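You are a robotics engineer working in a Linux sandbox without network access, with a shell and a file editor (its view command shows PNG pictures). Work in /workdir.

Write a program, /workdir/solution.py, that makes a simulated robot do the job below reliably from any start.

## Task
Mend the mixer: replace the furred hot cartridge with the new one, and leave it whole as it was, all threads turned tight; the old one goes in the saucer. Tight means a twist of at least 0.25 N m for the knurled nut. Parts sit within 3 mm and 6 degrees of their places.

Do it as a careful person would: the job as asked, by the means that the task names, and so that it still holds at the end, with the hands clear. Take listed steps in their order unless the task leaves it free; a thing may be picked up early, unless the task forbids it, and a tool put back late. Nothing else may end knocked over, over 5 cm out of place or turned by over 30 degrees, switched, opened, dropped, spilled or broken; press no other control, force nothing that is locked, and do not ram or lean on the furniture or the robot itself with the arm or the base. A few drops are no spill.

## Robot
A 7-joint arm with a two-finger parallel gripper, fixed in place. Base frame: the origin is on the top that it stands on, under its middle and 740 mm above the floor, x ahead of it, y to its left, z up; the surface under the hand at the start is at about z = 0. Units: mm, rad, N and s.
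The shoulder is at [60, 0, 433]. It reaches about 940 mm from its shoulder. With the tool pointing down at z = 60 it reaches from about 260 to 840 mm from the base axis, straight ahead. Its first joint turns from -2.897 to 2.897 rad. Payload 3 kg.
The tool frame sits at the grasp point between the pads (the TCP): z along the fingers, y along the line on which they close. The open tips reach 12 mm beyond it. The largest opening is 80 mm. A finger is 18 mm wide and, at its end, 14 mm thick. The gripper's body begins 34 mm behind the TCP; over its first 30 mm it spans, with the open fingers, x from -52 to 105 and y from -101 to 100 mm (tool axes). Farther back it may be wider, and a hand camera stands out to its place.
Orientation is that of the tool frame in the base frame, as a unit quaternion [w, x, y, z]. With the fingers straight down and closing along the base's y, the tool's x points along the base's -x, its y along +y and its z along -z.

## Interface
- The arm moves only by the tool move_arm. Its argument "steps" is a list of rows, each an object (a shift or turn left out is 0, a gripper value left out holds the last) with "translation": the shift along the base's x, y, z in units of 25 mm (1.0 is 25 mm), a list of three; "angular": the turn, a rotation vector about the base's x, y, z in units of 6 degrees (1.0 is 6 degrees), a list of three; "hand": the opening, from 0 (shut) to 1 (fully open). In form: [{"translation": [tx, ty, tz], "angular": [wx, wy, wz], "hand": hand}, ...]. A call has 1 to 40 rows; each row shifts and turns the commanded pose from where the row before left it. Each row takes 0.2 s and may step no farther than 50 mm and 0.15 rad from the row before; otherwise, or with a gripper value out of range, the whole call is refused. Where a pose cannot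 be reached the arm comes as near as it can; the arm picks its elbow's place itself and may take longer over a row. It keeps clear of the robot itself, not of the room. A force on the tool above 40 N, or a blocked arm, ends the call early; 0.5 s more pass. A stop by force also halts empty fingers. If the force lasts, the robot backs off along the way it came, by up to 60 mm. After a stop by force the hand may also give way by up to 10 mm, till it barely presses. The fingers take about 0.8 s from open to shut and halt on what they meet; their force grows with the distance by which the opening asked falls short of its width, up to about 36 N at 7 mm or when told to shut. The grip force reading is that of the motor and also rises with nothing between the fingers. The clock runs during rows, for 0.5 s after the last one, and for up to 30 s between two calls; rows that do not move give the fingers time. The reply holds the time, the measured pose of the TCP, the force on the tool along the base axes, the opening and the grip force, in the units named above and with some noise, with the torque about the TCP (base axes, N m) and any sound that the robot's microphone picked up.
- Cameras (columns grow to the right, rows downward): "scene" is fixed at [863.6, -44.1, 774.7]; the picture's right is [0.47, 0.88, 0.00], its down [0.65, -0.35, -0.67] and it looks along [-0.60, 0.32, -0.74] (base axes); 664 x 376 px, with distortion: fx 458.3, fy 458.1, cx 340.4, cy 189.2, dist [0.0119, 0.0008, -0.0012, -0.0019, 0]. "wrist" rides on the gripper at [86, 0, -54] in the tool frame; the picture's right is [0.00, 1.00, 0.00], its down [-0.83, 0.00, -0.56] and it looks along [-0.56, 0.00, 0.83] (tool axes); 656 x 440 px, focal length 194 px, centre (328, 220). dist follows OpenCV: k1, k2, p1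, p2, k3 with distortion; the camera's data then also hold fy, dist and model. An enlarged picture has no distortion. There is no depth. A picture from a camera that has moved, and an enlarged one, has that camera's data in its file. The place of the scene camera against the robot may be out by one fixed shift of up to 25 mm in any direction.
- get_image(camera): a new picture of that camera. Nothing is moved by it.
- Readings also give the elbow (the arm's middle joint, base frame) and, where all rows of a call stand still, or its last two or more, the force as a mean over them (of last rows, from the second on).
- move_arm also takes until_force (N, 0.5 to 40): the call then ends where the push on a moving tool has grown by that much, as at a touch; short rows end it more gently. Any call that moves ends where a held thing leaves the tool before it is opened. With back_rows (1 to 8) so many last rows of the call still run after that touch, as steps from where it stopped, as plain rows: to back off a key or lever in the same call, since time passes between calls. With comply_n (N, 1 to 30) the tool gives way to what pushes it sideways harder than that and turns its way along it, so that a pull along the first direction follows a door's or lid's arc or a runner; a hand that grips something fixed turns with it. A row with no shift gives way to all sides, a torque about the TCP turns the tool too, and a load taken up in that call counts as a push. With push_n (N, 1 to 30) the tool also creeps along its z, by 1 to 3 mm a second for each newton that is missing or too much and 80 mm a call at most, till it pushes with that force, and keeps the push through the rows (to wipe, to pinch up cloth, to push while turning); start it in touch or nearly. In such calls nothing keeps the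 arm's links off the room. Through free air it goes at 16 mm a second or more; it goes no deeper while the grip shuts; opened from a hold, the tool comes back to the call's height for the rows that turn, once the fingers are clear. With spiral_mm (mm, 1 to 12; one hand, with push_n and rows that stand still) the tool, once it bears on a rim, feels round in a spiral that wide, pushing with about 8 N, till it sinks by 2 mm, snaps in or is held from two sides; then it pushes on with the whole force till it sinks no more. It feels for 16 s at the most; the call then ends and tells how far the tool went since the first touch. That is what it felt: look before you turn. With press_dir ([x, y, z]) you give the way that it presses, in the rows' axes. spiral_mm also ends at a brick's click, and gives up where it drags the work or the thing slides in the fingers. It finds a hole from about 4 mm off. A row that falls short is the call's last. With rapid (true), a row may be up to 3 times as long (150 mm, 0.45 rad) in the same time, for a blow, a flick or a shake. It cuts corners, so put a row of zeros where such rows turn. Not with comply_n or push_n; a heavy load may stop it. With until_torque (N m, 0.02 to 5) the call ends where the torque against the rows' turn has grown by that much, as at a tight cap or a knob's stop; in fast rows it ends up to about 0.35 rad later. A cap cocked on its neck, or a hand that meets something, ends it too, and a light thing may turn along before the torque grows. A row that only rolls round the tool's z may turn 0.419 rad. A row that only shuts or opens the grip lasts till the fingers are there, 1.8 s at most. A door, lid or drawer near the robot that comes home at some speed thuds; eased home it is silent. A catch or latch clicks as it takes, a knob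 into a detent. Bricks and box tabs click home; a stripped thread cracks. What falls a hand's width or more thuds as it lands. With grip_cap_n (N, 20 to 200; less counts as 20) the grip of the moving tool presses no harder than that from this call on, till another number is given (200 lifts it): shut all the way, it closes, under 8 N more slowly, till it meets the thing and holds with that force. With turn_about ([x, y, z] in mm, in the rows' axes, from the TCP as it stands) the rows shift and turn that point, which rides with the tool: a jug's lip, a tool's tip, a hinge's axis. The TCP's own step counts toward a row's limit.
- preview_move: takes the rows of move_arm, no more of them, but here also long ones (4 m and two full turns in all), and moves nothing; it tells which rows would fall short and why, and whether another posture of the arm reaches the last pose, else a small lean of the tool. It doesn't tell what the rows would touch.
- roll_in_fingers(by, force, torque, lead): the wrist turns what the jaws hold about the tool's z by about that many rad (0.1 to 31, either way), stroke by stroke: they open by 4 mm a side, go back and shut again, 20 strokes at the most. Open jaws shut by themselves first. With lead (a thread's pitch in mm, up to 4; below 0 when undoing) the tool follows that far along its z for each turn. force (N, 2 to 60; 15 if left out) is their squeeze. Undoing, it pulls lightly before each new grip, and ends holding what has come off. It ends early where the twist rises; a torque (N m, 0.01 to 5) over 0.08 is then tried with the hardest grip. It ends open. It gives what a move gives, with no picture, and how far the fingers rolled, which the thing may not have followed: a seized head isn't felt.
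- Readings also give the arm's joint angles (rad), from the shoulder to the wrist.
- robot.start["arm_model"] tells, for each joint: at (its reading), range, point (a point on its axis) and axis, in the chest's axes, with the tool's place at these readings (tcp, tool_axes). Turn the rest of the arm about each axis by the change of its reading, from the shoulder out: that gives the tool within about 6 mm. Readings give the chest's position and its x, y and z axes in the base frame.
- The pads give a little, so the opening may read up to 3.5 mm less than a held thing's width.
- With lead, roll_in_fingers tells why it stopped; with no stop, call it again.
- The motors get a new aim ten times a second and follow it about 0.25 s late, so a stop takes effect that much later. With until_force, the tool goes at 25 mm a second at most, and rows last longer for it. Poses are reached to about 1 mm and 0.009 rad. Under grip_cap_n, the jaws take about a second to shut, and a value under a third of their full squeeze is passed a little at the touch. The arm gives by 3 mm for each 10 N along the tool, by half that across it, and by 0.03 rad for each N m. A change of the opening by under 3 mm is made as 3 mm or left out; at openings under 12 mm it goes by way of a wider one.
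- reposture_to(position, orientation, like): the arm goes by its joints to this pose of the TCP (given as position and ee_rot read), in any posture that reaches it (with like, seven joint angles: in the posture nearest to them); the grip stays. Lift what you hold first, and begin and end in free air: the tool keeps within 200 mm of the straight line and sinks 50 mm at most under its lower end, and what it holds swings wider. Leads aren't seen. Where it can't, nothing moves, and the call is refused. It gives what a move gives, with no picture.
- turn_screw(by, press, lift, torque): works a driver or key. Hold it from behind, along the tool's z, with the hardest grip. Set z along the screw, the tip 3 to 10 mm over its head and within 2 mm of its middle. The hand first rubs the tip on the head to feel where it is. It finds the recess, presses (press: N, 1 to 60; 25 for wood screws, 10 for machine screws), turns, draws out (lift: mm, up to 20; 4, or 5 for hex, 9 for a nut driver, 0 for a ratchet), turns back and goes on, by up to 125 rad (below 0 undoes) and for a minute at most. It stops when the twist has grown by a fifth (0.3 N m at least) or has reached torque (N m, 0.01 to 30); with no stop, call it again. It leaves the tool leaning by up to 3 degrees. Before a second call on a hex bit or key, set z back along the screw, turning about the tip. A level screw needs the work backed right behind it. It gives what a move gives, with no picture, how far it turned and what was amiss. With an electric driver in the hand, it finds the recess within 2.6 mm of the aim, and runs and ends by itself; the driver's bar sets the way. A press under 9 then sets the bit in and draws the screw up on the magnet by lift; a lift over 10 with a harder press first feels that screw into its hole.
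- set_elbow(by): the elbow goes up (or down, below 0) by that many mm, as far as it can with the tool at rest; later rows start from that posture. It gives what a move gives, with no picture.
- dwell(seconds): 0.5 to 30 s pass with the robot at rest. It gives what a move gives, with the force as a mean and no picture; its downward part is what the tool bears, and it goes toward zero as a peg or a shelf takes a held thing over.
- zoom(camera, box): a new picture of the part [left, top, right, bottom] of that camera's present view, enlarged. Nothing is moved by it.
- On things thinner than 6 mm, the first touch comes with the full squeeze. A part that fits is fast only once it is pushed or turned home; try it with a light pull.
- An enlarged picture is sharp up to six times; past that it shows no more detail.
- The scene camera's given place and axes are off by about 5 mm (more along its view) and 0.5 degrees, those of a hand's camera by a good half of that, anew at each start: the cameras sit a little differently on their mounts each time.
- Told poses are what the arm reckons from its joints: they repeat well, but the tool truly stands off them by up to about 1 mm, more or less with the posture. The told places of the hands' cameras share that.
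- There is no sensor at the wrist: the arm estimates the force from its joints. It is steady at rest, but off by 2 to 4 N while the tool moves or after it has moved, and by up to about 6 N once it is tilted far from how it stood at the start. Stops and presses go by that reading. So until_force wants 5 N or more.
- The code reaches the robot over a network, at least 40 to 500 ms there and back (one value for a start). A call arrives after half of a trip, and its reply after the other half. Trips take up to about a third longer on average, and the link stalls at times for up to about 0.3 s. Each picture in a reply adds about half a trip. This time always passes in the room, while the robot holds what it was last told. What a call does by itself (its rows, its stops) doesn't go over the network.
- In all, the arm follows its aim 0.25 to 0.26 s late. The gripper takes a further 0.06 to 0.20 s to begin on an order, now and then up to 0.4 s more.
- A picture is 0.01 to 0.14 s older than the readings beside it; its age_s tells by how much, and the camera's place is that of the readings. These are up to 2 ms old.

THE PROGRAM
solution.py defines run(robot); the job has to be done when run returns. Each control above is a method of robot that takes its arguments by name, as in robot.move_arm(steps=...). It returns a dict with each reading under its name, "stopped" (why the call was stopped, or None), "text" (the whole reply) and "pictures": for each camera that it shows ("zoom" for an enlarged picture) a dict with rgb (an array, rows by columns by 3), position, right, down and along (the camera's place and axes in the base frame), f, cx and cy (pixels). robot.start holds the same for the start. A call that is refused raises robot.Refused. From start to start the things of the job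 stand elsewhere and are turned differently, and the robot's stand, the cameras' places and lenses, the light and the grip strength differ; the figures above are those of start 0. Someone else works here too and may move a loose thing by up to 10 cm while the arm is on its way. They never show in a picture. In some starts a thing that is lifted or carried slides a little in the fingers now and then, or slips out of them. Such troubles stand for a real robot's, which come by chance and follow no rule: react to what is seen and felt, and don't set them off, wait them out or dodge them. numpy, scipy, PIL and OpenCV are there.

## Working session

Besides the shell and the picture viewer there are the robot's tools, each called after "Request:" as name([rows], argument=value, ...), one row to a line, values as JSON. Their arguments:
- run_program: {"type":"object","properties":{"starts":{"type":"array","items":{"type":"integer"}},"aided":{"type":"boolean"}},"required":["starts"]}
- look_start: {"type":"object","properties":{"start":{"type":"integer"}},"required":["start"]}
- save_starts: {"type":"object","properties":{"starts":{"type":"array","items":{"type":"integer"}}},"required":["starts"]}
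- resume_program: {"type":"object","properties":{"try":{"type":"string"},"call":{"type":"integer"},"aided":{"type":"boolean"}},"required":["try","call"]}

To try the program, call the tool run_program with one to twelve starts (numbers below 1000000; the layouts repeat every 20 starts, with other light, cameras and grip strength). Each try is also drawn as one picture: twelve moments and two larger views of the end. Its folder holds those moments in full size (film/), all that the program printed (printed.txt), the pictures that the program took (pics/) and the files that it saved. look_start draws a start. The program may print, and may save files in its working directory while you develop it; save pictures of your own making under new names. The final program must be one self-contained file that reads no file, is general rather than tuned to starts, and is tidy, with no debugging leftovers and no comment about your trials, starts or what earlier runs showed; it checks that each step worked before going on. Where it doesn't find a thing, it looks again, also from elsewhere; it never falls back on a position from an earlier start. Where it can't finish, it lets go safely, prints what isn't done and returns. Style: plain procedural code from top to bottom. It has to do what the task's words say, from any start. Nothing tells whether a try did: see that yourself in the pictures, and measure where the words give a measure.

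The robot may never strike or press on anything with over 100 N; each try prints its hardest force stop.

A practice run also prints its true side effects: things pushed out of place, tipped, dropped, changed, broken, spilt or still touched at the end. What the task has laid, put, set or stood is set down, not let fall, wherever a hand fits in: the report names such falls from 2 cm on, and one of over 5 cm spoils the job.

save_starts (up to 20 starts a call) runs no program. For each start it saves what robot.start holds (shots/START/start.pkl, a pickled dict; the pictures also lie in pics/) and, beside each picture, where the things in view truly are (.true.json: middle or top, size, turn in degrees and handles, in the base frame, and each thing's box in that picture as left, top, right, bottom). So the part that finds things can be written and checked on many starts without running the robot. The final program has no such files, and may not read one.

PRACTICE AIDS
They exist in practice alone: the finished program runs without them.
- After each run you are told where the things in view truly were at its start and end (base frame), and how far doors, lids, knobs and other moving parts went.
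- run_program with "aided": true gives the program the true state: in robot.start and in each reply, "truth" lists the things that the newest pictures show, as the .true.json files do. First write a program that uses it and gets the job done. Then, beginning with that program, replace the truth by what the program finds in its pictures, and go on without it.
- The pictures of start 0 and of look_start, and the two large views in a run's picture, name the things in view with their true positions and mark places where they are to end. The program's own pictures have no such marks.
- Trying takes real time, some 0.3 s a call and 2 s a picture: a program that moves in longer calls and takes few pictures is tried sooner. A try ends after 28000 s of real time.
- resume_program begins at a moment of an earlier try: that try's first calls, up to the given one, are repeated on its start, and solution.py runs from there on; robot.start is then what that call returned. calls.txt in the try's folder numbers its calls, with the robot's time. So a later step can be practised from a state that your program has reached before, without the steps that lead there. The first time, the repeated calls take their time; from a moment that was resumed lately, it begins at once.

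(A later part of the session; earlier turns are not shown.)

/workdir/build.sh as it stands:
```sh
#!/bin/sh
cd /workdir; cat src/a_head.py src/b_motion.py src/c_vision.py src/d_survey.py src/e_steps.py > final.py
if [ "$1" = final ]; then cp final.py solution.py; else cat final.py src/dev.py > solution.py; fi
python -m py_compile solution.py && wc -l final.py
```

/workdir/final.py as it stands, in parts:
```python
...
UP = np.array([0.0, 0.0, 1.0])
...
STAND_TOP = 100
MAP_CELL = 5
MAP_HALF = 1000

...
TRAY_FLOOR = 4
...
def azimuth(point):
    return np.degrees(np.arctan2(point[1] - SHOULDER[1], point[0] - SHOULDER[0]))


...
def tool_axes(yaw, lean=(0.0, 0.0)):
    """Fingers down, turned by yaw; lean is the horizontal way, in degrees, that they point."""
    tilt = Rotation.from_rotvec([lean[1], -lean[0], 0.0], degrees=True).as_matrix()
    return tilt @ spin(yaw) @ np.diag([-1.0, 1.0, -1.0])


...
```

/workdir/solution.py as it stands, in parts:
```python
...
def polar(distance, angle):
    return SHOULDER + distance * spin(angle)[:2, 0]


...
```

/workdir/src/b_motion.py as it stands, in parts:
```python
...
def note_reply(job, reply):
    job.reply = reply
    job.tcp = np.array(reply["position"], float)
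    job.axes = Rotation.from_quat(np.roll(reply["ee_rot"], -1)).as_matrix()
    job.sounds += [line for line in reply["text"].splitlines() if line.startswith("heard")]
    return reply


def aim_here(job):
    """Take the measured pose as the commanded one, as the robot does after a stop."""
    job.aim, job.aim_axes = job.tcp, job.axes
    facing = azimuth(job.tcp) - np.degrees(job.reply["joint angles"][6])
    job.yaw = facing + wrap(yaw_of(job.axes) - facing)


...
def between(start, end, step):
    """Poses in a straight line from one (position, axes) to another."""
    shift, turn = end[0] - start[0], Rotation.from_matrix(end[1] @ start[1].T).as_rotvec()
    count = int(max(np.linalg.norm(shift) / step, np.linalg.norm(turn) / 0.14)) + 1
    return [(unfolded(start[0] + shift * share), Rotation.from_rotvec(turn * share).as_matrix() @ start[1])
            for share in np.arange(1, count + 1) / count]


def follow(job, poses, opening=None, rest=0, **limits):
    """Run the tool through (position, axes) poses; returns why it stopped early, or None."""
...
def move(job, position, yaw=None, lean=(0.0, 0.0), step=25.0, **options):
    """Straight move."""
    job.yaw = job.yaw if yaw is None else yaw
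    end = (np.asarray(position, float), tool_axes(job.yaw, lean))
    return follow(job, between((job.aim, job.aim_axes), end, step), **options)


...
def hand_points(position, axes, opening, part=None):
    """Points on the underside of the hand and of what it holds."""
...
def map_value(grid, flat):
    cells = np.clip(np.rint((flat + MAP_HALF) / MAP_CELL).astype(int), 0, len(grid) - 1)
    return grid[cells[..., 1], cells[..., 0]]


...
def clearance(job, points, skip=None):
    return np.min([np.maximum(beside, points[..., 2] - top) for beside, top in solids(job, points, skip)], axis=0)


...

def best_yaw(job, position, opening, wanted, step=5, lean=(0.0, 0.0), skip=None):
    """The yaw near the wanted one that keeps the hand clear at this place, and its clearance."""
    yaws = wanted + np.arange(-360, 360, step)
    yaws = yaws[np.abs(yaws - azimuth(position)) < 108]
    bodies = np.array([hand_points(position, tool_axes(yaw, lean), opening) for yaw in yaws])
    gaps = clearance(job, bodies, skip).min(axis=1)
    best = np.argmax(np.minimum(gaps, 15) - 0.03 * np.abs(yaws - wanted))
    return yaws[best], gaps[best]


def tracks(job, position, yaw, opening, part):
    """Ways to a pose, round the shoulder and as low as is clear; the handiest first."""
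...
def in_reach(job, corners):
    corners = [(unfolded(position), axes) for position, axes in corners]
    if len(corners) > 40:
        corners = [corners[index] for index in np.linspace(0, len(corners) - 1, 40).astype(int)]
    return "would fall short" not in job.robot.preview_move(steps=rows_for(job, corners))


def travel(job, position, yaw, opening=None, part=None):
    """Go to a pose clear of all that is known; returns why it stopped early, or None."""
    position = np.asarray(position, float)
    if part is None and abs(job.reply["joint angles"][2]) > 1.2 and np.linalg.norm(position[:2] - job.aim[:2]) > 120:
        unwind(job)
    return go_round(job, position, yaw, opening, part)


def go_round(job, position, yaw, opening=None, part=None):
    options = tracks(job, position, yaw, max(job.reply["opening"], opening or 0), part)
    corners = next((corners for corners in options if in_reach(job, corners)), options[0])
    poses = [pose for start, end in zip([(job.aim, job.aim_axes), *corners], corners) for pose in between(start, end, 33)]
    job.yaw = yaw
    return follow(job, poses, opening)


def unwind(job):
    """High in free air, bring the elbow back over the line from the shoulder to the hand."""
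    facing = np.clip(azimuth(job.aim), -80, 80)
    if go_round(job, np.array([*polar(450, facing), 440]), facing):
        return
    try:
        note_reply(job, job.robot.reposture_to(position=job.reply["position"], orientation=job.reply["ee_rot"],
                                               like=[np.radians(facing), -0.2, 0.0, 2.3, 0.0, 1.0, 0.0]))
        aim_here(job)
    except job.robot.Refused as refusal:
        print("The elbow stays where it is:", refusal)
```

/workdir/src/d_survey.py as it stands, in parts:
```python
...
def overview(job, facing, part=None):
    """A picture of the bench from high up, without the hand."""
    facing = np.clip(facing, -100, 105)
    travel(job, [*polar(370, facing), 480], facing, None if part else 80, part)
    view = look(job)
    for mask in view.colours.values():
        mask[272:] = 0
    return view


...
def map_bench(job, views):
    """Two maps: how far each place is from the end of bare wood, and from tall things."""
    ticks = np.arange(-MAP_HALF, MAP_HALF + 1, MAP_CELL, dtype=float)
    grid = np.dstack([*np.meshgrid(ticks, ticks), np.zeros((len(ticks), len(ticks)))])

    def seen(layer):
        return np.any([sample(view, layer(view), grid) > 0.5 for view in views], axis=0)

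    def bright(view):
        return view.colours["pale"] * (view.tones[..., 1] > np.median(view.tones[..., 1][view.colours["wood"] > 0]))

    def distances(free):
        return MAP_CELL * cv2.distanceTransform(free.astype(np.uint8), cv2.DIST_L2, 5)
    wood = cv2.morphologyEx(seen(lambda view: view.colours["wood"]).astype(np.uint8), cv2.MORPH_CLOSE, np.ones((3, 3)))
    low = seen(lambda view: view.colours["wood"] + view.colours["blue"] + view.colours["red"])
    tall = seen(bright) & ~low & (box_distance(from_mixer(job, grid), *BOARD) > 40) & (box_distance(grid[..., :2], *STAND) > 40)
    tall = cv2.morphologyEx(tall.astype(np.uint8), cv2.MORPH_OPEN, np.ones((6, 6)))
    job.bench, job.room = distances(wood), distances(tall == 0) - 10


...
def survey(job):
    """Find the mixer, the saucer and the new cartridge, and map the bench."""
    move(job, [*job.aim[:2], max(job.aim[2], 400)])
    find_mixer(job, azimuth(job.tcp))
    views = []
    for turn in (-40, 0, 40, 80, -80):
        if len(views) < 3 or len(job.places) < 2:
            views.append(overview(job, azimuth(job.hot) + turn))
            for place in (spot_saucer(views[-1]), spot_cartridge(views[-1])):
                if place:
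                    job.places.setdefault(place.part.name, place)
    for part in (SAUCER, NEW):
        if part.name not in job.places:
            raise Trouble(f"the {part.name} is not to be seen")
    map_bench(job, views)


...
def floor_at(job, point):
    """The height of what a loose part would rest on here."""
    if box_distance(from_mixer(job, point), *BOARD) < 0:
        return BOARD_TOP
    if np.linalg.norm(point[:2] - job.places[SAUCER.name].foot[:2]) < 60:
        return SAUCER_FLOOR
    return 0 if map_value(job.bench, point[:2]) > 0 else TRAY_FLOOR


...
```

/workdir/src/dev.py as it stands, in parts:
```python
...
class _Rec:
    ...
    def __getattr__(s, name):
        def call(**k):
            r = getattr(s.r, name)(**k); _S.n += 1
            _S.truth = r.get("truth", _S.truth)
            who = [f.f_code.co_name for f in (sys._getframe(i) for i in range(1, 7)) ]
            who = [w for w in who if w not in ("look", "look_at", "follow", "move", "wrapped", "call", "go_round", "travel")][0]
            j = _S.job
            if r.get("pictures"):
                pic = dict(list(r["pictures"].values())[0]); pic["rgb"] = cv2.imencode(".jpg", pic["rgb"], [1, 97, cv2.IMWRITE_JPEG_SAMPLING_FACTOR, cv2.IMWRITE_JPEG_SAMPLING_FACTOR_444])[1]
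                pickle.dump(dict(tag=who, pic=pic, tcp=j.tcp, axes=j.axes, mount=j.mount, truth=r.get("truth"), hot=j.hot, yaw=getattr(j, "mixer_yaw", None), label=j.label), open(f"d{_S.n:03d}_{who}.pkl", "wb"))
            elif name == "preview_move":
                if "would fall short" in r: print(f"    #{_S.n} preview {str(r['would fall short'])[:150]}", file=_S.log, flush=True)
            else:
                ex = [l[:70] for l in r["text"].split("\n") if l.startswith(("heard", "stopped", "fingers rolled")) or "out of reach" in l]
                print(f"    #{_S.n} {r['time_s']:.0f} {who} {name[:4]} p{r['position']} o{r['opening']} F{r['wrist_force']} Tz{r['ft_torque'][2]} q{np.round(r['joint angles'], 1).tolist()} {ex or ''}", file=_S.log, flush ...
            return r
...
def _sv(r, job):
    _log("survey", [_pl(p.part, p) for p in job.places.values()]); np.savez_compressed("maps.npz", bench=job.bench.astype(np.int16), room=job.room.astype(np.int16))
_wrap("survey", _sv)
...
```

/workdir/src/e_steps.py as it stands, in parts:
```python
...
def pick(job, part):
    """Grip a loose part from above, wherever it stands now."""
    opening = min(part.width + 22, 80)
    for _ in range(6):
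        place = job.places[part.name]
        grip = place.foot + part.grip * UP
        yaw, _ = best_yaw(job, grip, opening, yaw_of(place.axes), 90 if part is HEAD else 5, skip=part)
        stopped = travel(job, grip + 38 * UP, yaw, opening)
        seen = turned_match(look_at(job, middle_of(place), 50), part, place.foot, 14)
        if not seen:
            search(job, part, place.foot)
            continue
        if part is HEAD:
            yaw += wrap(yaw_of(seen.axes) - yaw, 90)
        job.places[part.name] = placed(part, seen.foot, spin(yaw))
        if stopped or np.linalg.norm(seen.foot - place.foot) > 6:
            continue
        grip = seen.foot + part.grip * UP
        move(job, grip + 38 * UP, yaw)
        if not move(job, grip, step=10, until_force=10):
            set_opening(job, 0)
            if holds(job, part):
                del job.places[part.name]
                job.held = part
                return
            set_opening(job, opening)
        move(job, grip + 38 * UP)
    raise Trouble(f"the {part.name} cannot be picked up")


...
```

```bash
cd /workdir
for s in 21 22 23 25 26 28 29; do echo $s $(grep -c preview runs/022_start$s/log.txt) $(grep -c "out of reach" runs/022_start$s/log.txt) $(grep -c UNWIND runs/022_start$s/log.txt); grep -h -E "preview|out of reach" runs/022_start$s/log.txt | cut -c1-170 | head -4; done; grep -h -B3 -A3 "SLIP" runs/022_start2[38]/log.txt | cut -c1-190; ls -la --time-style=full-iso runs/022_start21/solution.py runs/022_start2*/film.png | cut -c30-
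```

```text
21 0 0 0
22 0 0 0
23 0 0 0
25 0 0 0
26 0 0 0
28 0 0 0
29 0 0 0
    #317 557 pick move p[547.9, 108.8, 13.2] o80.0 F[-0.6, -0.3, -0.7] Tz0.07 q[0.2, 0.8, 0.0, 2.2, -0.1, 0.1, 0.1] 
    #318 559 set_opening move p[547.9, 108.8, 13.3] o57.2 F[-0.5, -0.3, -0.2] Tz0.07 q[0.2, 0.8, 0.0, 2.2, -0.1, 0.1, 0.1] 
    #320 560 go_over_valve move p[524.4, 124.8, 68.7] o0.0 F[1.1, -0.5, 0.9] Tz-0.13 q[0.2, 0.6, 0.0, 2.4, -0.0, 0.2, 0.1] ['stopped in row 4: the held thing left the tool; the commanded pos
560 SLIP cross head [524. 125.  69.]
    #321 563 find_fallen dwel p[524.4, 124.6, 68.5] o0.0 F[0.4, 0.0, 0.3] Tz-0.14 q[0.2, 0.6, 0.0, 2.4, -0.0, 0.2, 0.1] 
    #323 566 search move p[524.1, 124.3, 299.9] o80.0 F[-0.4, 0.3, 0.7] Tz0.04 q[0.2, 0.0, 0.1, 2.4, -0.0, 0.7, 0.0] 
566   match cross head [550.2 111.5   0. ] yaw 18 up 1.0 true [549.0, 110.0, 12.0] yaw 17.0 tilt 0 (0.45, 1.0)
--
    #194 339 pick move p[281.7, 315.9, 59.6] o31.2 F[0.1, -0.4, -0.5] Tz0.22 q[1.0, 0.6, 0.0, 2.6, 0.1, -0.1, -0.0] 
    #195 340 set_opening move p[281.7, 315.9, 59.6] o8.1 F[0.3, -0.5, -0.5] Tz0.21 q[1.0, 0.6, 0.0, 2.6, 0.1, -0.1, -0.0] 
    #197 342 go_over_valve move p[304.0, 312.2, 111.4] o0.0 F[-2.5, 0.3, -0.6] Tz0.01 q[1.0, 0.4, -0.0, 2.7, 0.2, 0.1, -0.0] ['stopped in row 4: the held thing left the tool; the commanded p
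342 SLIP new cartridge [304. 312. 111.]
    #198 345 find_fallen dwel p[303.8, 312.2, 111.2] o0.0 F[-2.5, 0.3, -0.7] Tz0.0 q[1.0, 0.4, -0.0, 2.7, 0.2, 0.1, -0.0] 
    #200 348 search move p[303.8, 311.8, 299.5] o79.7 F[-0.8, -0.2, -1.8] Tz-0.01 q[1.0, -0.2, -0.1, 2.7, -0.0, 0.7, 0.0] 
348   match new cartridge [281.4 315.8   0. ] yaw 55 up 1.0 true [281.0, 315.0, 34.0] yaw 19.0 tilt 0 (0.7, 0.91)
194 1970-01-01 00:00:00.000000000 +0000 runs/022_start21/film.png
424 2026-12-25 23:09:17.128566661 +0000 runs/022_start21/solution.py
891 1970-01-01 00:00:00.000000000 +0000 runs/022_start22/film.png
022 1970-01-01 00:00:00.000000000 +0000 runs/022_start23/film.png
925 1970-01-01 00:00:00.000000000 +0000 runs/022_start24/film.png
669 1970-01-01 00:00:00.000000000 +0000 runs/022_start25/film.png
047 1970-01-01 00:00:00.000000000 +0000 runs/022_start26/film.png
235 1970-01-01 00:00:00.000000000 +0000 runs/022_start28/film.png
356 1970-01-01 00:00:00.000000000 +0000 runs/022_start29/film.png
```

```bash
cd /workdir; python3 - <<'E'
import re
def sub(f,a,b):
    s=open(f).read(); assert s.count(a)==1,(f,a,s.count(a)); open(f,'w').write(s.replace(a,b))
f='src/b_motion.py'
s=open(f).read()
i=s.index('def travel(')
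s=s[:i]+'''def travel(job, position, yaw, opening=None, part=None):
    """Go to a pose clear of all that is known; returns why it stopped early, or None."""
    position = np.asarray(position, float)
    if part is None and abs(job.reply["joint angles"][2]) > 1.2 and np.linalg.norm(position[:2] - job.aim[:2]) > 120:
        unwind(job)
    options = tracks(job, position, yaw, max(job.reply["opening"], opening or 0), part)
    corners = next((corners for corners in options if in_reach(job, corners)), None)
    if corners is None:
        return "out of reach"
    poses = [pose for start, end in zip([(job.aim, job.aim_axes), *corners], corners) for pose in between(start, end, 33)]
    job.yaw = yaw
    return follow(job, poses, opening)


def unwind(job):
    """High in free air, bring the elbow over the line from the shoulder to the hand.

    An arm that lies behind the pole of its stand is first drawn out backward.
    """
    move(job, [*job.aim[:2], max(job.aim[2], 400)])
    front = np.clip(azimuth(job.aim), -80, 80)
    for route in [(front,), (175, front)][:1 + (azimuth(job.aim) > 100)]:
        try:
            for facing in route:
                note_reply(job, job.robot.reposture_to(
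                    position=[*polar(460, facing).tolist(), 450], orientation=np.roll(Rotation.from_matrix(tool_axes(facing)).as_quat(), 1).tolist(),
                    like=[float(np.radians(min(facing, 160))), -0.2, 0.0, 2.3, 0.0, 1.0, 0.0]))
                aim_here(job)
            return
        except job.robot.Refused:
            continue
'''
open(f,'w').write(s)
sub(f,'''def best_yaw(job, position, opening, wanted, step=5, lean=(0.0, 0.0), skip=None):
    """The yaw near the wanted one that keeps the hand clear at this place, and its clearance."""
    yaws = wanted + np.arange(-360, 360, step)
    yaws = yaws[np.abs(yaws - azimuth(position)) < 108]
    bodies = np.array([hand_points(position, tool_axes(yaw, lean), opening) for yaw in yaws])
    gaps''','''def best_yaw(job, position, opening, wanted, step=5, lean=(0.0, 0.0), skip=None, watched=None):
    """The yaw near the wanted one that keeps the hand clear here, and its camera's view of a point; and the clearance."""
    yaws = wanted + np.arange(-360, 360, step)
    yaws = yaws[np.abs(yaws - azimuth(position) - 40) < 148]
    bodies = np.array([hand_points(position, tool_axes(yaw, lean), opening) for yaw in yaws])
    if watched is not None:
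        eyes = np.array([position + HOVER * UP + tool_axes(yaw) @ job.lens.eye for yaw in yaws])
        bodies = np.concatenate([bodies, np.linspace(eyes, watched, 10, axis=1)[:, :-2]], axis=1)
    gaps''')
sub('src/a_head.py','MAP_CELL = 5\n','HOVER = 38\nMAP_CELL = 5\n')
f='src/d_survey.py'
sub(f,'np.clip(facing, -100, 105)','np.clip(facing, -100, 95)')
sub(f,'''    move(job, [*job.aim[:2], max(job.aim[2], 400)])
    find_mixer''','''    if azimuth(job.tcp) > 90:
        unwind(job)
    find_mixer''')
sub(f,'"""Two maps: how far each place is from the end of bare wood, and from tall things."""','"""Three maps: how far each place is from the end of bare wood, from the tray\'s rim and from tall things."""')
sub(f,'''    job.bench, job.room = distances(wood), distances(tall == 0) - 10
''','''    tray = cv2.morphologyEx(seen(lambda view: view.colours["blue"]).astype(np.uint8), cv2.MORPH_CLOSE, np.ones((11, 11)))
    tray = cv2.morphologyEx(tray, cv2.MORPH_OPEN, np.ones((15, 15)))
    job.bench, job.tray, job.room = distances(wood), distances(tray), distances(tall == 0) - 10
''')
sub(f,'return 0 if map_value(job.bench, point[:2]) > 0 else TRAY_FLOOR','return TRAY_FLOOR if map_value(job.tray, point[:2]) > 0 else 0')
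f='src/e_steps.py'
s=open(f).read().replace('38 * UP','HOVER * UP').replace('else 5, skip=part)','else 5, skip=part, watched=place.foot)');open(f,'w').write(s)
sub('src/dev.py','room=job.room.astype(np.int16))','room=job.room.astype(np.int16), tray=job.tray.astype(np.int16))')
sub('src/dev.py','"call", "go_round", "travel")','"call", "travel", "set_opening", "in_reach", "<genexpr>")')
E
./build.sh; grep -n "go_round" final.py; sed -n '/^def survey/,/^def roll/p' final.py
```

```text
1024 final.py
def survey(job):
    """Find the mixer, the saucer and the new cartridge, and map the bench."""
    if azimuth(job.tcp) > 90:
        unwind(job)
    find_mixer(job, azimuth(job.tcp))
    views = []
    for turn in (-40, 0, 40, 80, -80):
        if len(views) < 3 or len(job.places) < 2:
            views.append(overview(job, azimuth(job.hot) + turn))
            for place in (spot_saucer(views[-1]), spot_cartridge(views[-1])):
                if place:
                    job.places.setdefault(place.part.name, place)
    for part in (SAUCER, NEW):
        if part.name not in job.places:
            raise Trouble(f"the {part.name} is not to be seen")
    map_bench(job, views)


def roll_range(job):
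```

```bash
cd /workdir; python3 - <<'E'
f='src/d_survey.py';s=open(f).read()
s=s.replace('''    if azimuth(job.tcp) > 90:
        unwind(job)
''','''    move(job, [*job.aim[:2], max(job.aim[2], 400)])
    if azimuth(job.tcp) > 90:
        unwind(job)
''');open(f,'w').write(s)
E
./build.sh
```

```text
1025 final.py
```

Request:
run_program(starts=[24,29,30,31,32,33,34,35,36,37,38,39], aided=true)

```text
start 24: the program ran to its end; ended at 18 s after 66 calls; force stops 0; side effects: none; picture: runs/028_start24/film.png
truly, at the start (base frame, mm): spare mixer tap middle [88.0, 565.0, 124.0], turned 81.0 degrees; new cartridge middle [-85.0, 336.0, 34.0], turned 39.0 degrees; chrome shroud middle [100.0, 487.0, 79.0], turned 81.0 degrees; cross head middle [100.0, 487.0, 112.0], turned 81.0 degrees; chrome shroud middle [124.0, 635.0, 79.0], turned 81.0 degrees; cross head middle [124.0, 635.0, 112.0], turned 81.0 degrees; hot index button middle [100.0, 487.0, 129.0], turned 81.0 degrees; cold index button middle [124.0, 635.0, 129.0], turned 81.0 degrees; mixer scrap top [263.0, 791.0, 5.0], turned 20.0 degrees; blue parts tray middle [-136.0, 321.0, 5.0], turned 39.0 degrees
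truly, at the end (base frame, mm): spare mixer tap middle [88.0, 565.0, 124.0], turned 81.0 degrees; new cartridge middle [-85.0, 336.0, 34.0], turned 39.0 degrees; chrome shroud middle [100.0, 487.0, 79.0], turned 81.0 degrees; cross head middle [100.0, 487.0, 112.0], turned 81.0 degrees; chrome shroud middle [124.0, 635.0, 79.0], turned 81.0 degrees; cross head middle [124.0, 635.0, 112.0], turned 81.0 degrees; hot index button middle [100.0, 487.0, 129.0], turned 81.0 degrees; cold index button middle [124.0, 635.0, 129.0], turned 81.0 degrees; mixer scrap top [263.0, 791.0, 5.0], turned 20.0 degrees
Stopped: the mixer is not to be seen. Not done: find the things; locate the hot valve; take off the index button; take off the cross head; take off the shroud; unscrew the knurled nut; put the old cartridge in the saucer; fit the new cartridge; screw the knurled nut tight; fit the shroud; fit the cross head; fit the index button; press the index button home.

start 29: the program ran to its end; ended at 412 s after 223 calls; force stops 0; side effects: none; picture: runs/028_start29/film.png
truly, at the start (base frame, mm): spare mixer tap middle [404.0, 139.0, 124.0], turned -38.0 degrees; new cartridge middle [144.0, 251.0, 34.0], turned 5.0 degrees; chrome shroud middle [330.0, 166.0, 79.0], turned -38.0 degrees; cross head middle [330.0, 166.0, 112.0], turned -38.0 degrees; chrome shroud middle [448.0, 74.0, 79.0], turned -38.0 degrees; cross head middle [448.0, 74.0, 112.0], turned -38.0 degrees; hot index button middle [330.0, 166.0, 129.0], turned -38.0 degrees; cold index button middle [448.0, 74.0, 129.0], turned -38.0 degrees; mixer scrap top [708.0, 293.0, 5.0], turned -17.0 degrees; mixer tap leaflet middle [278.0, 543.0, 133.0], turned -5.0 degrees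; blue parts tray middle [92.0, 267.0, 5.0], turned 5.0 degrees
truly, at the end (base frame, mm): spare mixer tap middle [404.0, 140.0, 124.0], turned -38.0 degrees; new cartridge middle [144.0, 251.0, 34.0], turned 5.0 degrees; chrome shroud middle [691.0, 137.0, 21.0], turned 12.0 degrees; cross head middle [301.0, 347.0, 12.0], turned 54.0 degrees; chrome shroud middle [448.0, 75.0, 79.0], turned -38.0 degrees; cross head middle [448.0, 75.0, 112.0], turned -38.0 degrees; hot index button middle [392.0, 300.0, 7.0], turned 87.0 degrees; cold index button middle [448.0, 75.0, 129.0], turned -38.0 degrees; furred hot cartridge middle [712.0, 298.0, 35.0], turned 24.0 degrees; mixer scrap top [708.0, 293.0, 5.0], turned -17.0 degrees; blue parts tray middle [92.0, 267.0, 5.0], turned 5.0 degrees; mixer tap leaflet middle [278.0, 543.0, 133.0], turned -5.0 degrees
SEARCH new cartridge [144.3 251.7   4. ] yaw 71 up 1.0 true [144.0, 251.0, 34.0] yaw 5.0 tilt 0
SEARCH new cartridge [144.6 252.2   4. ] yaw 71 up 1.0 true [144.0, 251.0, 34.0] yaw 5.0 tilt 0
SEARCH new cartridge [144.4 252.    4. ] yaw 71 up 1.0 true [144.0, 251.0, 34.0] yaw 5.0 tilt 0
SEARCH new cartridge [144.3 252.    4. ] yaw 71 up 1.0 true [144.0, 251.0, 34.0] yaw 5.0 tilt 0
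SEARCH new cartridge [144.3 251.9   4. ] yaw 71 up 1.0 true [144.0, 251.0, 34.0] yaw 5.0 tilt 0
SEARCH new cartridge [144.4 250.9   4. ] yaw 71 up 1.0 true [144.0, 251.0, 34.0] yaw 5.0 tilt 0
Stopped: the new cartridge cannot be picked up. Not done: fit the new cartridge; screw the knurled nut tight; fit the shroud; fit the cross head; fit the index button; press the index button home.

start 30: the program ran to its end; ended at 545 s after 352 calls; force stops 0; side effects: none; picture: runs/028_start30/film.png
truly, at the start (base frame, mm): spare mixer tap middle [252.0, 483.0, 124.0], turned 46.0 degrees; new cartridge middle [-13.0, 347.0, 34.0], turned 57.0 degrees; chrome shroud middle [217.0, 413.0, 79.0], turned 46.0 degrees; cross head middle [217.0, 413.0, 112.0], turned 46.0 degrees; chrome shroud middle [322.0, 520.0, 79.0], turned 46.0 degrees; cross head middle [322.0, 520.0, 112.0], turned 46.0 degrees; hot index button middle [217.0, 413.0, 129.0], turned 46.0 degrees; cold index button middle [322.0, 520.0, 129.0], turned 46.0 degrees; mixer scrap top [337.0, 709.0, 5.0], turned 44.0 degrees
truly, at the end (base frame, mm): spare mixer tap middle [253.0, 483.0, 124.0], turned 46.0 degrees; chrome shroud middle [218.0, 412.0, 79.0], turned 45.0 degrees; cross head middle [218.0, 412.0, 112.0], turned 39.0 degrees; chrome shroud middle [322.0, 520.0, 79.0], turned 46.0 degrees; cross head middle [322.0, 520.0, 112.0], turned 46.0 degrees; hot index button middle [218.0, 412.0, 129.0], turned 46.0 degrees; cold index button middle [322.0, 520.0, 129.0], turned 46.0 degrees; furred hot cartridge middle [333.0, 699.0, 35.0], turned 69.0 degrees; mixer scrap top [337.0, 709.0, 5.0], turned 44.0 degrees; blue parts tray middle [-57.0, 316.0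, 5.0], turned 57.0 degrees; saucer middle [337.0, 709.0, 12.0], turned 44.0 degrees

start 31: the program ran to its end; ended at 667 s after 406 calls; force stops 6, the hardest at 40 N; side effects: none; picture: runs/028_start31/film.png
truly, at the start (base frame, mm): spare mixer tap middle [540.0, -122.0, 124.0], turned -51.0 degrees; new cartridge middle [313.0, 16.0, 34.0], turned -50.0 degrees; chrome shroud middle [475.0, -78.0, 79.0], turned -51.0 degrees; cross head middle [475.0, -78.0, 112.0], turned -51.0 degrees; chrome shroud middle [569.0, -195.0, 79.0], turned -51.0 degrees; cross head middle [569.0, -195.0, 112.0], turned -51.0 degrees; hot index button middle [475.0, -78.0, 129.0], turned -51.0 degrees; cold index button middle [569.0, -195.0, 129.0], turned -51.0 degrees; mixer scrap top [738.0, -261.0, 5.0], turned -53.0 degrees; mixer tap leaflet middle [649.0, 95.0, 133.0], turned -49.0 degrees; blue parts tray middle [296.0, 67.0, 5.0], turned -50.0 degrees
truly, at the end (base frame, mm): spare mixer tap middle [538.0, -122.0, 124.0], turned -50.0 degrees; new cartridge middle [471.0, -80.0, 92.0], turned -102.0 degrees; chrome shroud middle [471.0, -80.0, 79.0], turned -57.0 degrees; cross head middle [583.0, -42.0, 12.0], turned 86.0 degrees; chrome shroud middle [568.0, -194.0, 79.0], turned -50.0 degrees; cross head middle [568.0, -194.0, 112.0], turned -50.0 degrees; hot index button middle [370.0, -289.0, 7.0], turned -42.0 degrees; cold index button middle [568.0, -195.0, 129.0], turned -50.0 degrees; furred hot cartridge middle [740.0, -262.0, 35.0], turned -21.0 degrees; mixer scrap top [738.0, -261.0, 5.0], turned -53.0 degrees; mixer tap leaflet middle [649.0, 95.0, 133.0], turned -49.0 degrees; saucer middle [738.0, -261.0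, 12.0], turned -53.0 degrees; blue parts tray middle [296.0, 67.0, 5.0], turned -50.0 degrees
SLIP shroud [ 414. -306.   90.] call 304
SEARCH shroud [ 417.1 -357.     0. ] yaw -45 up 1.0 true [418.0, -357.0, 21.0] yaw -46.0 tilt 0
SLIP shroud [ 411. -319.   89.] call 316
SEARCH shroud [ 426.9 -362.4    0. ] yaw -45 up 1.0 true [427.0, -362.0, 21.0] yaw -51.0 tilt 0
SLIP cross head [ 370. -130.   69.] call 348
SEARCH cross head [ 323.6 -209.1    0. ] yaw -54 up 1.0 true [324.0, -210.0, 12.0] yaw -53.0 tilt 180
SEARCH cross head [584.4 -43.3   0. ] yaw -4 up 1.0 true [583.0, -42.0, 12.0] yaw 86.0 tilt 0
Stopped: the cross head cannot be picked up. Not done: fit the cross head; fit the index button; press the index button home.

start 32: the program ran to its end; ended at 648 s after 346 calls; force stops 0; side effects: none; picture: runs/028_start32/film.png
truly, at the start (base frame, mm): spare mixer tap middle [504.0, 285.0, 124.0], turned 17.0 degrees; new cartridge middle [254.0, 271.0, 34.0], turned 7.0 degrees; chrome shroud middle [439.0, 240.0, 79.0], turned 17.0 degrees; cross head middle [439.0, 240.0, 112.0], turned 17.0 degrees; chrome shroud middle [583.0, 284.0, 79.0], turned 17.0 degrees; cross head middle [583.0, 284.0, 112.0], turned 17.0 degrees; hot index button middle [439.0, 240.0, 129.0], turned 17.0 degrees; cold index button middle [583.0, 284.0, 129.0], turned 17.0 degrees; mixer scrap top [811.0, 268.0, 5.0], turned 18.0 degrees; mixer tap leaflet middle [518.0, 557.0, 133.0], turned 4.0 degrees; blue parts tray middle [201.0, 285.0, 5.0], turned 7.0 degrees
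truly, at the end (base frame, mm): spare mixer tap middle [503.0, 284.0, 124.0], turned 17.0 degrees; chrome shroud middle [439.0, 239.0, 79.0], turned 17.0 degrees; cross head middle [438.0, 239.0, 112.0], turned 16.0 degrees; chrome shroud middle [582.0, 283.0, 79.0], turned 17.0 degrees; cross head middle [582.0, 283.0, 112.0], turned 17.0 degrees; hot index button middle [439.0, 239.0, 129.0], turned 17.0 degrees; cold index button middle [582.0, 283.0, 129.0], turned 17.0 degrees; furred hot cartridge middle [793.0, 263.0, 35.0], turned 20.0 degrees; mixer scrap top [811.0, 268.0, 5.0], turned 18.0 degrees; blue parts tray middle [201.0, 284.0, 5.0], turned 7.0 degrees; mixer tap leaflet middle [518.0, 557.0, 133.0], turned 4.0 degrees

start 33: the program ran to its end; ended at 735 s after 356 calls; force stops 0; side effects: none; picture: runs/028_start33/film.png
truly, at the start (base frame, mm): spare mixer tap middle [248.0, 537.0, 124.0], turned 47.0 degrees; new cartridge middle [-7.0, 366.0, 34.0], turned 45.0 degrees; chrome shroud middle [214.0, 466.0, 79.0], turned 47.0 degrees; cross head middle [214.0, 466.0, 112.0], turned 47.0 degrees; chrome shroud middle [316.0, 576.0, 79.0], turned 47.0 degrees; cross head middle [316.0, 576.0, 112.0], turned 47.0 degrees; hot index button middle [214.0, 466.0, 129.0], turned 47.0 degrees; cold index button middle [316.0, 576.0, 129.0], turned 47.0 degrees; mixer scrap top [419.0, 731.0, 5.0], turned 45.0 degrees
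truly, at the end (base frame, mm): spare mixer tap middle [247.0, 537.0, 124.0], turned 47.0 degrees; new cartridge middle [214.0, 466.0, 92.0], turned -6.0 degrees; chrome shroud middle [314.0, 92.0, 24.0], turned -107.0 degrees; cross head middle [65.0, 512.0, 12.0], turned 115.0 degrees; chrome shroud middle [316.0, 575.0, 79.0], turned 47.0 degrees; cross head middle [316.0, 575.0, 112.0], turned 47.0 degrees; knurled nut middle [214.0, 466.0, 81.0], turned 66.0 degrees; cold index button middle [316.0, 575.0, 129.0], turned 47.0 degrees; furred hot cartridge middle [408.0, 709.0, 35.0], turned 67.0 degrees; mixer scrap top [419.0, 731.0, 5.0], turned 45.0 degrees; mixer tap leaflet middle [-87.0, 678.0, 133.0], turned 43.0 degrees; blue parts tray middle [-56.0, 345.0, 5.0], turned 45.0 degrees
SLIP shroud [296. 396. 105.] call 300
SEARCH shroud [329.3 423.4   0. ] yaw 58 up 1.0 true [327.0, 422.0, 21.0] yaw 43.0 tilt 0
SLIP shroud [256. 416. 172.] call 312
SEARCH shroud [ 75.5 503.9   0. ] yaw 89 up 1.0 true [314.0, 92.0, 24.0] yaw -107.0 tilt 88
SEARCH shroud [ 60.  504.8   0. ] yaw 90 up 1.0 true [314.0, 92.0, 24.0] yaw -107.0 tilt 88
SEARCH shroud [ 65.  507.1   0. ] yaw 89 up 1.0 true [314.0, 92.0, 24.0] yaw -107.0 tilt 88
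SEARCH shroud [ 65.2 507.    0. ] yaw 89 up 1.0 true [314.0, 92.0, 24.0] yaw -107.0 tilt 88
SEARCH shroud [ 66.8 508.2   0. ] yaw 89 up 1.0 true [314.0, 92.0, 24.0] yaw -107.0 tilt 88
SEARCH shroud [ 66.8 507.9   0. ] yaw 89 up 1.0 true [314.0, 92.0, 24.0] yaw -107.0 tilt 88
SEARCH shroud [ 65.3 506.8   0. ] yaw 89 up 1.0 true [314.0, 92.0, 24.0] yaw -107.0 tilt 88
Stopped: the shroud cannot be picked up. Not done: fit the shroud; fit the cross head; fit the index button; press the index button home.

start 34: the program ran to its end; ended at 578 s after 346 calls; force stops 0; side effects: none; picture: runs/028_start34/film.png
truly, at the start (base frame, mm): spare mixer tap middle [512.0, 212.0, 124.0], turned -30.0 degrees; new cartridge middle [228.0, 245.0, 34.0], turned 6.0 degrees; chrome shroud middle [435.0, 229.0, 79.0], turned -30.0 degrees; cross head middle [435.0, 229.0, 112.0], turned -30.0 degrees; chrome shroud middle [566.0, 154.0, 79.0], turned -30.0 degrees; cross head middle [566.0, 154.0, 112.0], turned -30.0 degrees; hot index button middle [435.0, 229.0, 129.0], turned -30.0 degrees; cold index button middle [566.0, 154.0, 129.0], turned -30.0 degrees; mixer scrap top [771.0, 351.0, 5.0], turned -1.0 degrees
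truly, at the end (base frame, mm): spare mixer tap middle [512.0, 212.0, 124.0], turned -29.0 degrees; chrome shroud middle [436.0, 228.0, 79.0], turned -29.0 degrees; cross head middle [435.0, 228.0, 112.0], turned -29.0 degrees; chrome shroud middle [565.0, 154.0, 79.0], turned -29.0 degrees; cross head middle [565.0, 154.0, 112.0], turned -29.0 degrees; hot index button middle [435.0, 228.0, 129.0], turned -29.0 degrees; cold index button middle [566.0, 154.0, 129.0], turned -29.0 degrees; furred hot cartridge middle [746.0, 341.0, 35.0], turned 27.0 degrees; mixer scrap top [771.0, 351.0, 5.0], turned -1.0 degrees; mixer tap leaflet middle [412.0, 559.0, 133.0], turned 0.0 degrees; blue parts tray middle [176.0, 259.0, 5.0], turned 6.0 degrees

start 35: the program ran to its end; ended at 640 s after 381 calls; force stops 0; side effects: none; picture: runs/028_start35/film.png
truly, at the start (base frame, mm): spare mixer tap middle [379.0, 324.0, 124.0], turned -37.0 degrees; new cartridge middle [94.0, 305.0, 34.0], turned 7.0 degrees; chrome shroud middle [304.0, 349.0, 79.0], turned -37.0 degrees; cross head middle [304.0, 349.0, 112.0], turned -37.0 degrees; chrome shroud middle [425.0, 260.0, 79.0], turned -37.0 degrees; cross head middle [425.0, 260.0, 112.0], turned -37.0 degrees; hot index button middle [304.0, 349.0, 129.0], turned -37.0 degrees; cold index button middle [425.0, 260.0, 129.0], turned -37.0 degrees; mixer scrap top [624.0, 297.0, 5.0], turned 10.0 degrees; saucer middle [624.0, 297.0, 12.0], turned 10.0 degrees
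truly, at the end (base frame, mm): spare mixer tap middle [377.0, 323.0, 124.0], turned -36.0 degrees; chrome shroud middle [302.0, 348.0, 79.0], turned -35.0 degrees; cross head middle [302.0, 348.0, 112.0], turned -35.0 degrees; chrome shroud middle [424.0, 260.0, 79.0], turned -36.0 degrees; cross head middle [424.0, 260.0, 112.0], turned -36.0 degrees; hot index button middle [302.0, 347.0, 129.0], turned -35.0 degrees; cold index button middle [424.0, 260.0, 129.0], turned -36.0 degrees; furred hot cartridge middle [627.0, 303.0, 35.0], turned 29.0 degrees; mixer scrap top [624.0, 297.0, 5.0], turned 10.0 degrees; mixer tap leaflet middle [321.0, 603.0, 133.0], turned 5.0 degrees; blue parts tray middle [42.0, 319.0, 5.0], turned 7.0 degrees; saucer middle [624.0, 297.0, 12.0], turned 10.0 degrees

start 36: the program ran to its end; ended at 680 s after 346 calls; force stops 0; side effects: none; picture: runs/028_start36/film.png
truly, at the start (base frame, mm): spare mixer tap middle [569.0, 220.0, 124.0], turned 23.0 degrees; new cartridge middle [289.0, 251.0, 34.0], turned 12.0 degrees; chrome shroud middle [510.0, 169.0, 79.0], turned 23.0 degrees; cross head middle [510.0, 169.0, 112.0], turned 23.0 degrees; chrome shroud middle [648.0, 228.0, 79.0], turned 23.0 degrees; cross head middle [648.0, 228.0, 112.0], turned 23.0 degrees; hot index button middle [510.0, 169.0, 129.0], turned 23.0 degrees; cold index button middle [648.0, 228.0, 129.0], turned 23.0 degrees; mixer scrap top [803.0, 217.0, 5.0], turned 0.0 degrees
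truly, at the end (base frame, mm): spare mixer tap middle [569.0, 221.0, 124.0], turned 22.0 degrees; chrome shroud middle [509.0, 170.0, 79.0], turned 23.0 degrees; cross head middle [509.0, 170.0, 112.0], turned 22.0 degrees; chrome shroud middle [647.0, 227.0, 79.0], turned 22.0 degrees; cross head middle [647.0, 227.0, 112.0], turned 22.0 degrees; hot index button middle [509.0, 170.0, 129.0], turned 22.0 degrees; cold index button middle [647.0, 228.0, 129.0], turned 22.0 degrees; furred hot cartridge middle [783.0, 204.0, 35.0], turned 16.0 degrees; mixer scrap top [803.0, 217.0, 5.0], turned 0.0 degrees; mixer tap leaflet middle [644.0, 489.0, 133.0], turned -5.0 degrees; blue parts tray middle [236.0, 260.0, 5.0], turned 12.0 degrees; saucer middle [803.0, 217.0, 12.0], turned 0.0 degrees

start 37: the program ran to its end; ended at 624 s after 366 calls; force stops 0; side effects: none; picture: runs/028_start37/film.png
truly, at the start (base frame, mm): spare mixer tap middle [497.0, 313.0, 124.0], turned -8.0 degrees; new cartridge middle [210.0, 279.0, 34.0], turned -5.0 degrees; chrome shroud middle [419.0, 300.0, 79.0], turned -8.0 degrees; cross head middle [419.0, 300.0, 112.0], turned -8.0 degrees; chrome shroud middle [567.0, 278.0, 79.0], turned -8.0 degrees; cross head middle [567.0, 278.0, 112.0], turned -8.0 degrees; hot index button middle [419.0, 300.0, 129.0], turned -8.0 degrees; cold index button middle [567.0, 278.0, 129.0], turned -8.0 degrees; mixer scrap top [755.0, 320.0, 5.0], turned 32.0 degrees; mixer tap leaflet middle [432.0, 595.0, 133.0], turned 6.0 degrees; blue parts tray middle [162.0, 303.0, 5.0], turned -5.0 degrees
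truly, at the end (base frame, mm): spare mixer tap middle [496.0, 313.0, 124.0], turned -8.0 degrees; chrome shroud middle [418.0, 302.0, 79.0], turned -8.0 degrees; cross head middle [418.0, 301.0, 112.0], turned -8.0 degrees; chrome shroud middle [566.0, 278.0, 79.0], turned -9.0 degrees; cross head middle [566.0, 278.0, 112.0], turned -9.0 degrees; hot index button middle [418.0, 300.0, 129.0], turned -9.0 degrees; cold index button middle [567.0, 278.0, 129.0], turned -8.0 degrees; furred hot cartridge middle [741.0, 315.0, 35.0], turned 31.0 degrees; mixer scrap top [755.0, 320.0, 5.0], turned 32.0 degrees; mixer tap leaflet middle [432.0, 595.0, 133.0], turned 6.0 degrees; blue parts tray middle [162.0, 303.0, 5.0], turned -5.0 degrees; saucer middle [755.0, 320.0, 12.0], turned 32.0 degrees
SLIP cross head [452. 139.  68.] call 320
SEARCH cross head [479.9 123.8   0. ] yaw 7 up 1.0 true [478.0, 122.0, 12.0] yaw 8.0 tilt 0

start 38: the program ran to its end; ended at 759 s after 396 calls; force stops 0; side effects: none; picture: runs/028_start38/film.png
truly, at the start (base frame, mm): spare mixer tap middle [364.0, 224.0, 124.0], turned -45.0 degrees; new cartridge middle [79.0, 317.0, 34.0], turned 12.0 degrees; chrome shroud middle [295.0, 261.0, 79.0], turned -45.0 degrees; cross head middle [295.0, 261.0, 112.0], turned -45.0 degrees; chrome shroud middle [400.0, 154.0, 79.0], turned -45.0 degrees; cross head middle [400.0, 154.0, 112.0], turned -45.0 degrees; hot index button middle [295.0, 261.0, 129.0], turned -45.0 degrees; cold index button middle [400.0, 154.0, 129.0], turned -45.0 degrees; mixer scrap top [648.0, 334.0, 5.0], turned -24.0 degrees
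truly, at the end (base frame, mm): spare mixer tap middle [364.0, 226.0, 124.0], turned -46.0 degrees; chrome shroud middle [294.0, 263.0, 79.0], turned -46.0 degrees; cross head middle [294.0, 263.0, 112.0], turned -46.0 degrees; chrome shroud middle [399.0, 156.0, 79.0], turned -46.0 degrees; cross head middle [399.0, 156.0, 112.0], turned -46.0 degrees; hot index button middle [294.0, 263.0, 129.0], turned -51.0 degrees; cold index button middle [399.0, 155.0, 129.0], turned -46.0 degrees; furred hot cartridge middle [648.0, 334.0, 35.0], turned 30.0 degrees; mixer scrap top [648.0, 335.0, 5.0], turned -24.0 degrees; blue parts tray middle [26.0, 326.0, 5.0], turned 12.0 degrees; mixer tap leaflet middle [422.0, 602.0, 133.0], turned -2.0 degrees

start 39: the program ran to its end; ended at 691 s after 361 calls; force stops 0; side effects: none; picture: runs/028_start39/film.png
truly, at the start (base frame, mm): spare mixer tap middle [421.0, 199.0, 124.0], turned -15.0 degrees; new cartridge middle [118.0, 270.0, 34.0], turned -4.0 degrees; chrome shroud middle [342.0, 195.0, 79.0], turned -15.0 degrees; cross head middle [342.0, 195.0, 112.0], turned -15.0 degrees; chrome shroud middle [487.0, 156.0, 79.0], turned -15.0 degrees; cross head middle [487.0, 156.0, 112.0], turned -15.0 degrees; hot index button middle [342.0, 195.0, 129.0], turned -15.0 degrees; cold index button middle [487.0, 156.0, 129.0], turned -15.0 degrees; mixer scrap top [658.0, 240.0, 5.0], turned -3.0 degrees; mixer tap leaflet middle [471.0, 509.0, 133.0], turned 11.0 degrees
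truly, at the end (base frame, mm): spare mixer tap middle [420.0, 200.0, 124.0], turned -15.0 degrees; chrome shroud middle [341.0, 197.0, 79.0], turned -16.0 degrees; cross head middle [341.0, 197.0, 112.0], turned -107.0 degrees; chrome shroud middle [486.0, 157.0, 79.0], turned -15.0 degrees; cross head middle [486.0, 157.0, 112.0], turned -15.0 degrees; hot index button middle [342.0, 197.0, 129.0], turned -16.0 degrees; cold index button middle [486.0, 157.0, 129.0], turned -15.0 degrees; furred hot cartridge middle [660.0, 247.0, 35.0], turned 18.0 degrees; mixer scrap top [658.0, 240.0, 5.0], turned -3.0 degrees; mixer tap leaflet middle [471.0, 509.0, 133.0], turned 11.0 degrees; blue parts tray middle [69.0, 293.0, 5.0], turned -4.0 degrees; saucer middle [658.0, 240.0, 12.0], turned -3.0 degrees
SLIP cross head [163. 489.  69.] call 314
SEARCH cross head [146.9 526.9   0. ] yaw 56 up 1.0 true [147.0, 526.0, 12.0] yaw 51.0 tilt 0
```

```bash
cd /workdir; cut -c1-200 runs/028_start24/log.txt | grep -v preview | head -12; grep preview runs/028_start24/log.txt | head -3 | cut -c1-200; echo; grep -E "pick|match new" runs/028_start29/log.txt | cut -c1-170 | head -5; echo; grep -E -A40 "#345 " runs/028_start31/log.txt | cut -c1-215 | sed -E 's/ q\[[^]]*\]//' | head -60
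```

```text
    #1 1 survey move p[-187.9, 365.3, 400.2] o80.1 F[-0.8, 0.0, -1.4] Tz-0.04 q[0.9, -0.7, 1.1, 2.4, 0.7, 1.2, 1.6] 
    #2 2 unwind move p[-188.1, 365.4, 400.0] o80.1 F[-0.8, 0.1, -1.5] Tz-0.05 q[0.9, -0.7, 1.1, 2.4, 0.7, 1.2, 1.6] 
    #3 6 unwind repo p[-398.1, 40.2, 449.7] o80.1 F[-1.9, -0.3, -1.7] Tz0.03 q[2.7, -0.3, 0.3, 2.3, 0.1, 1.1, -0.1] 
6 UNWIND
    #64 18 leave move p[-398.1, 40.4, 450.1] o80.1 F[-1.3, -0.6, -1.9] Tz0.03 q[2.7, -0.3, 0.3, 2.3, 0.1, 1.1, -0.1] 
    #4 preview row 11, 12, 13, 14, 15, 16, 17, 18, 19, 20, 21, 22, 23 (row 11: the arm would meet the robot's body; short by 16.0 mm and 0.035 rad; another posture o
    #5 preview row 14, 16, 17, 18, 19, 20, 21, 22, 23, 24 (row 14: the arm would meet the robot's body; short by 25.0 mm and 0.0 rad; another posture of the arm reac
    #6 preview row 13, 15, 16, 17, 18, 19, 20, 21, 22, 23, 24 (row 13: the arm would meet the robot's body; short by 15.0 mm and 0.035 rad; another posture of the ar

    #188 361 pick move p[145.9, 252.8, 98.3] o31.1 F[-0.1, -0.1, -0.3] Tz0.01 q[1.2, 0.4, 0.0, 3.0, 0.0, -0.2, 0.2] 
361   match new cartridge None true [144.0, 251.0, 34.0] yaw 5.0 tilt 0 (0.12, 0.0)
366   match new cartridge [144.3 251.7   4. ] yaw 71 up 1.0 true [144.0, 251.0, 34.0] yaw 5.0 tilt 0 (0.75, 0.92)
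    #194 370 pick move p[144.6, 251.2, 98.4] o30.8 F[-0.5, 0.6, 0.5] Tz-0.18 q[1.2, 0.4, 0.0, 3.0, 0.0, -0.3, 0.2] 
370   match new cartridge None true [144.0, 251.0, 34.0] yaw 5.0 tilt 0 (0.11, 0.0)

    #345 580 pick move p[368.5, -168.8, 13.5] o80.0 F[-1.2, -0.5, -1.0] Tz0.09 
    #346 582 pick move p[368.4, -168.8, 13.5] o57.2 F[-1.3, -0.4, -0.7] Tz0.09 
    #348 584 go_over_valve move p[370.5, -129.7, 69.2] o8.8 F[0.7, 0.0, -2.5] Tz-0.22 ['stopped in row 6: the held thing left the tool; the commanded pose is ']
584 SLIP cross head [ 370. -130.   69.]
    #349 587 find_fallen dwel p[370.5, -129.7, 69.1] o0.0 F[0.3, -0.3, -2.6] Tz-0.22 
    #351 590 search move p[370.3, -129.6, 300.7] o80.0 F[-0.4, 0.6, -1.9] Tz-0.29 
590   match cross head None true [324.0, -210.0, 12.0] yaw -53.0 tilt 180 (0.41, 0.05)
590   match cross head None true [324.0, -210.0, 12.0] yaw -53.0 tilt 180 (0.31, 0.21)
590   match cross head [ 323.6 -209.1    0. ] yaw -54 up 1.0 true [324.0, -210.0, 12.0] yaw -53.0 tilt 180 (0.43, 1.0)
590   match cross head [ 323.6 -209.1    0. ] yaw -54 up 1.0 true [324.0, -210.0, 12.0] yaw -53.0 tilt 180 (0.43, 1.0)
590 SEARCH cross head [ 323.6 -209.1    0. ] yaw -54 up 1.0 true [324.0, -210.0, 12.0] yaw -53.0 tilt 180
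    #354 596 pick move p[323.7, -209.0, 51.2] o80.0 F[0.1, -0.8, -1.3] Tz-0.06 
596   match cross head [ 320.3 -205.7    0. ] yaw -53 up 1.0 true [324.0, -210.0, 12.0] yaw -53.0 tilt 180 (0.34, 0.87)
596   match cross head [ 320.3 -205.8    0. ] yaw -53 up 1.0 true [324.0, -210.0, 12.0] yaw -53.0 tilt 180 (0.34, 0.88)
    #356 598 pick move p[320.5, -206.1, 51.5] o80.0 F[1.7, 0.0, -3.0] Tz-0.15 
    #357 600 pick move p[320.5, -205.4, 13.5] o80.0 F[1.7, -0.5, -1.6] Tz0.12 
    #358 602 pick move p[320.5, -205.4, 13.3] o57.2 F[1.7, -0.5, -1.5] Tz0.12 
    #360 607 go_over_valve move p[470.7, -80.4, 151.4] o57.2 F[0.5, 1.6, -2.6] Tz-0.17 
607 track True 0.69 hot err [-0.6 -0.2] yaw -50.3/-50.0
    #362 608 go_over_valve move p[470.8, -80.5, 151.5] o57.2 F[-0.5, 0.7, -1.6] Tz-0.19 
608 depth cross head 0.25 true [-4.7  0.2  2. ] tilt 180
    #364 609 put_on move p[471.4, -80.7, 139.8] o57.2 F[0.1, -0.3, -0.1] Tz-0.2 
    #365 611 put_on move p[471.5, -80.5, 136.3] o57.2 F[0.3, 0.7, -3.4] Tz-0.26 ['stopped in row 5: the force on the tool changed by as much as was aske']
    #366 616 put_on move p[470.2, -79.2, 130.6] o57.2 F[1.9, 0.5, 0.6] Tz-0.13 ['stopped in row 10: it sank and bears again, or is held from two sides;']
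    #367 617 put_on move p[470.4, -79.4, 130.4] o57.2 F[-0.5, -1.4, 0.7] Tz-0.15 ['stopped in row 3: the force on the tool changed by as much as was aske']
    #368 618 put_on move p[469.3, -79.5, 151.6] o57.2 F[0.1, 1.0, -4.4] Tz-0.15 
    #370 620 go_over_valve move p[470.1, -80.5, 151.4] o57.2 F[1.8, -0.2, -1.8] Tz-0.08 
620 track True 0.7 hot err [-0.1 -0.2] yaw -50.3/-50.0
    #372 621 go_over_valve move p[470.2, -80.5, 151.4] o57.2 F[1.9, -0.2, -1.8] Tz-0.08 
621 depth cross head 3.75 true [-7.3  0.2  1.9] tilt 148
    #374 622 put_on move p[471.5, -80.5, 142.8] o57.2 F[1.2, -0.1, -2.7] Tz0.06 
    #375 624 put_on move p[471.7, -80.8, 130.5] o57.2 F[-1.3, -1.3, -3.3] Tz0.03 ['stopped in row 7: the force on the tool changed by as much as was aske']
    #376 634 put_on move p[478.3, -90.7, 120.0] o57.2 F[-0.5, 1.4, -1.0] Tz-0.12 ['stopped in row 10: it sank and bears again, or is held from two sides;']
    #377 635 put_on move p[478.5, -90.6, 120.0] o57.2 F[0.5, 0.7, 2.3] Tz-0.13 ['stopped in row 3: the force on the tool changed by as much as was aske']
    #378 636 refit move p[478.5, -90.6, 119.9] o76.2 F[1.7, -0.3, 0.2] Tz-0.16 
    #379 637 refit move p[470.6, -80.2, 169.4] o76.2 F[1.3, 1.5, -0.5] Tz-0.07 
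    #381 638 go_over_valve move p[471.1, -80.5, 169.6] o80.0 F[0.3, 0.5, -3.9] Tz0.01 
638 track True 0.67 hot err [-0.3 -0.8] yaw -50.3/-50.0
    #383 640 go_over_valve move p[471.0, -80.5, 169.7] o80.0 F[0.4, 0.5, -4.0] Tz0.01 
640   match cross head None true [583.0, -42.0, 12.0] yaw 86.0 tilt 0 (0.25, 0.39)
    #386 643 search move p[471.7, -80.8, 300.2] o80.0 F[1.2, 1.6, -1.7] Tz-0.06 
```

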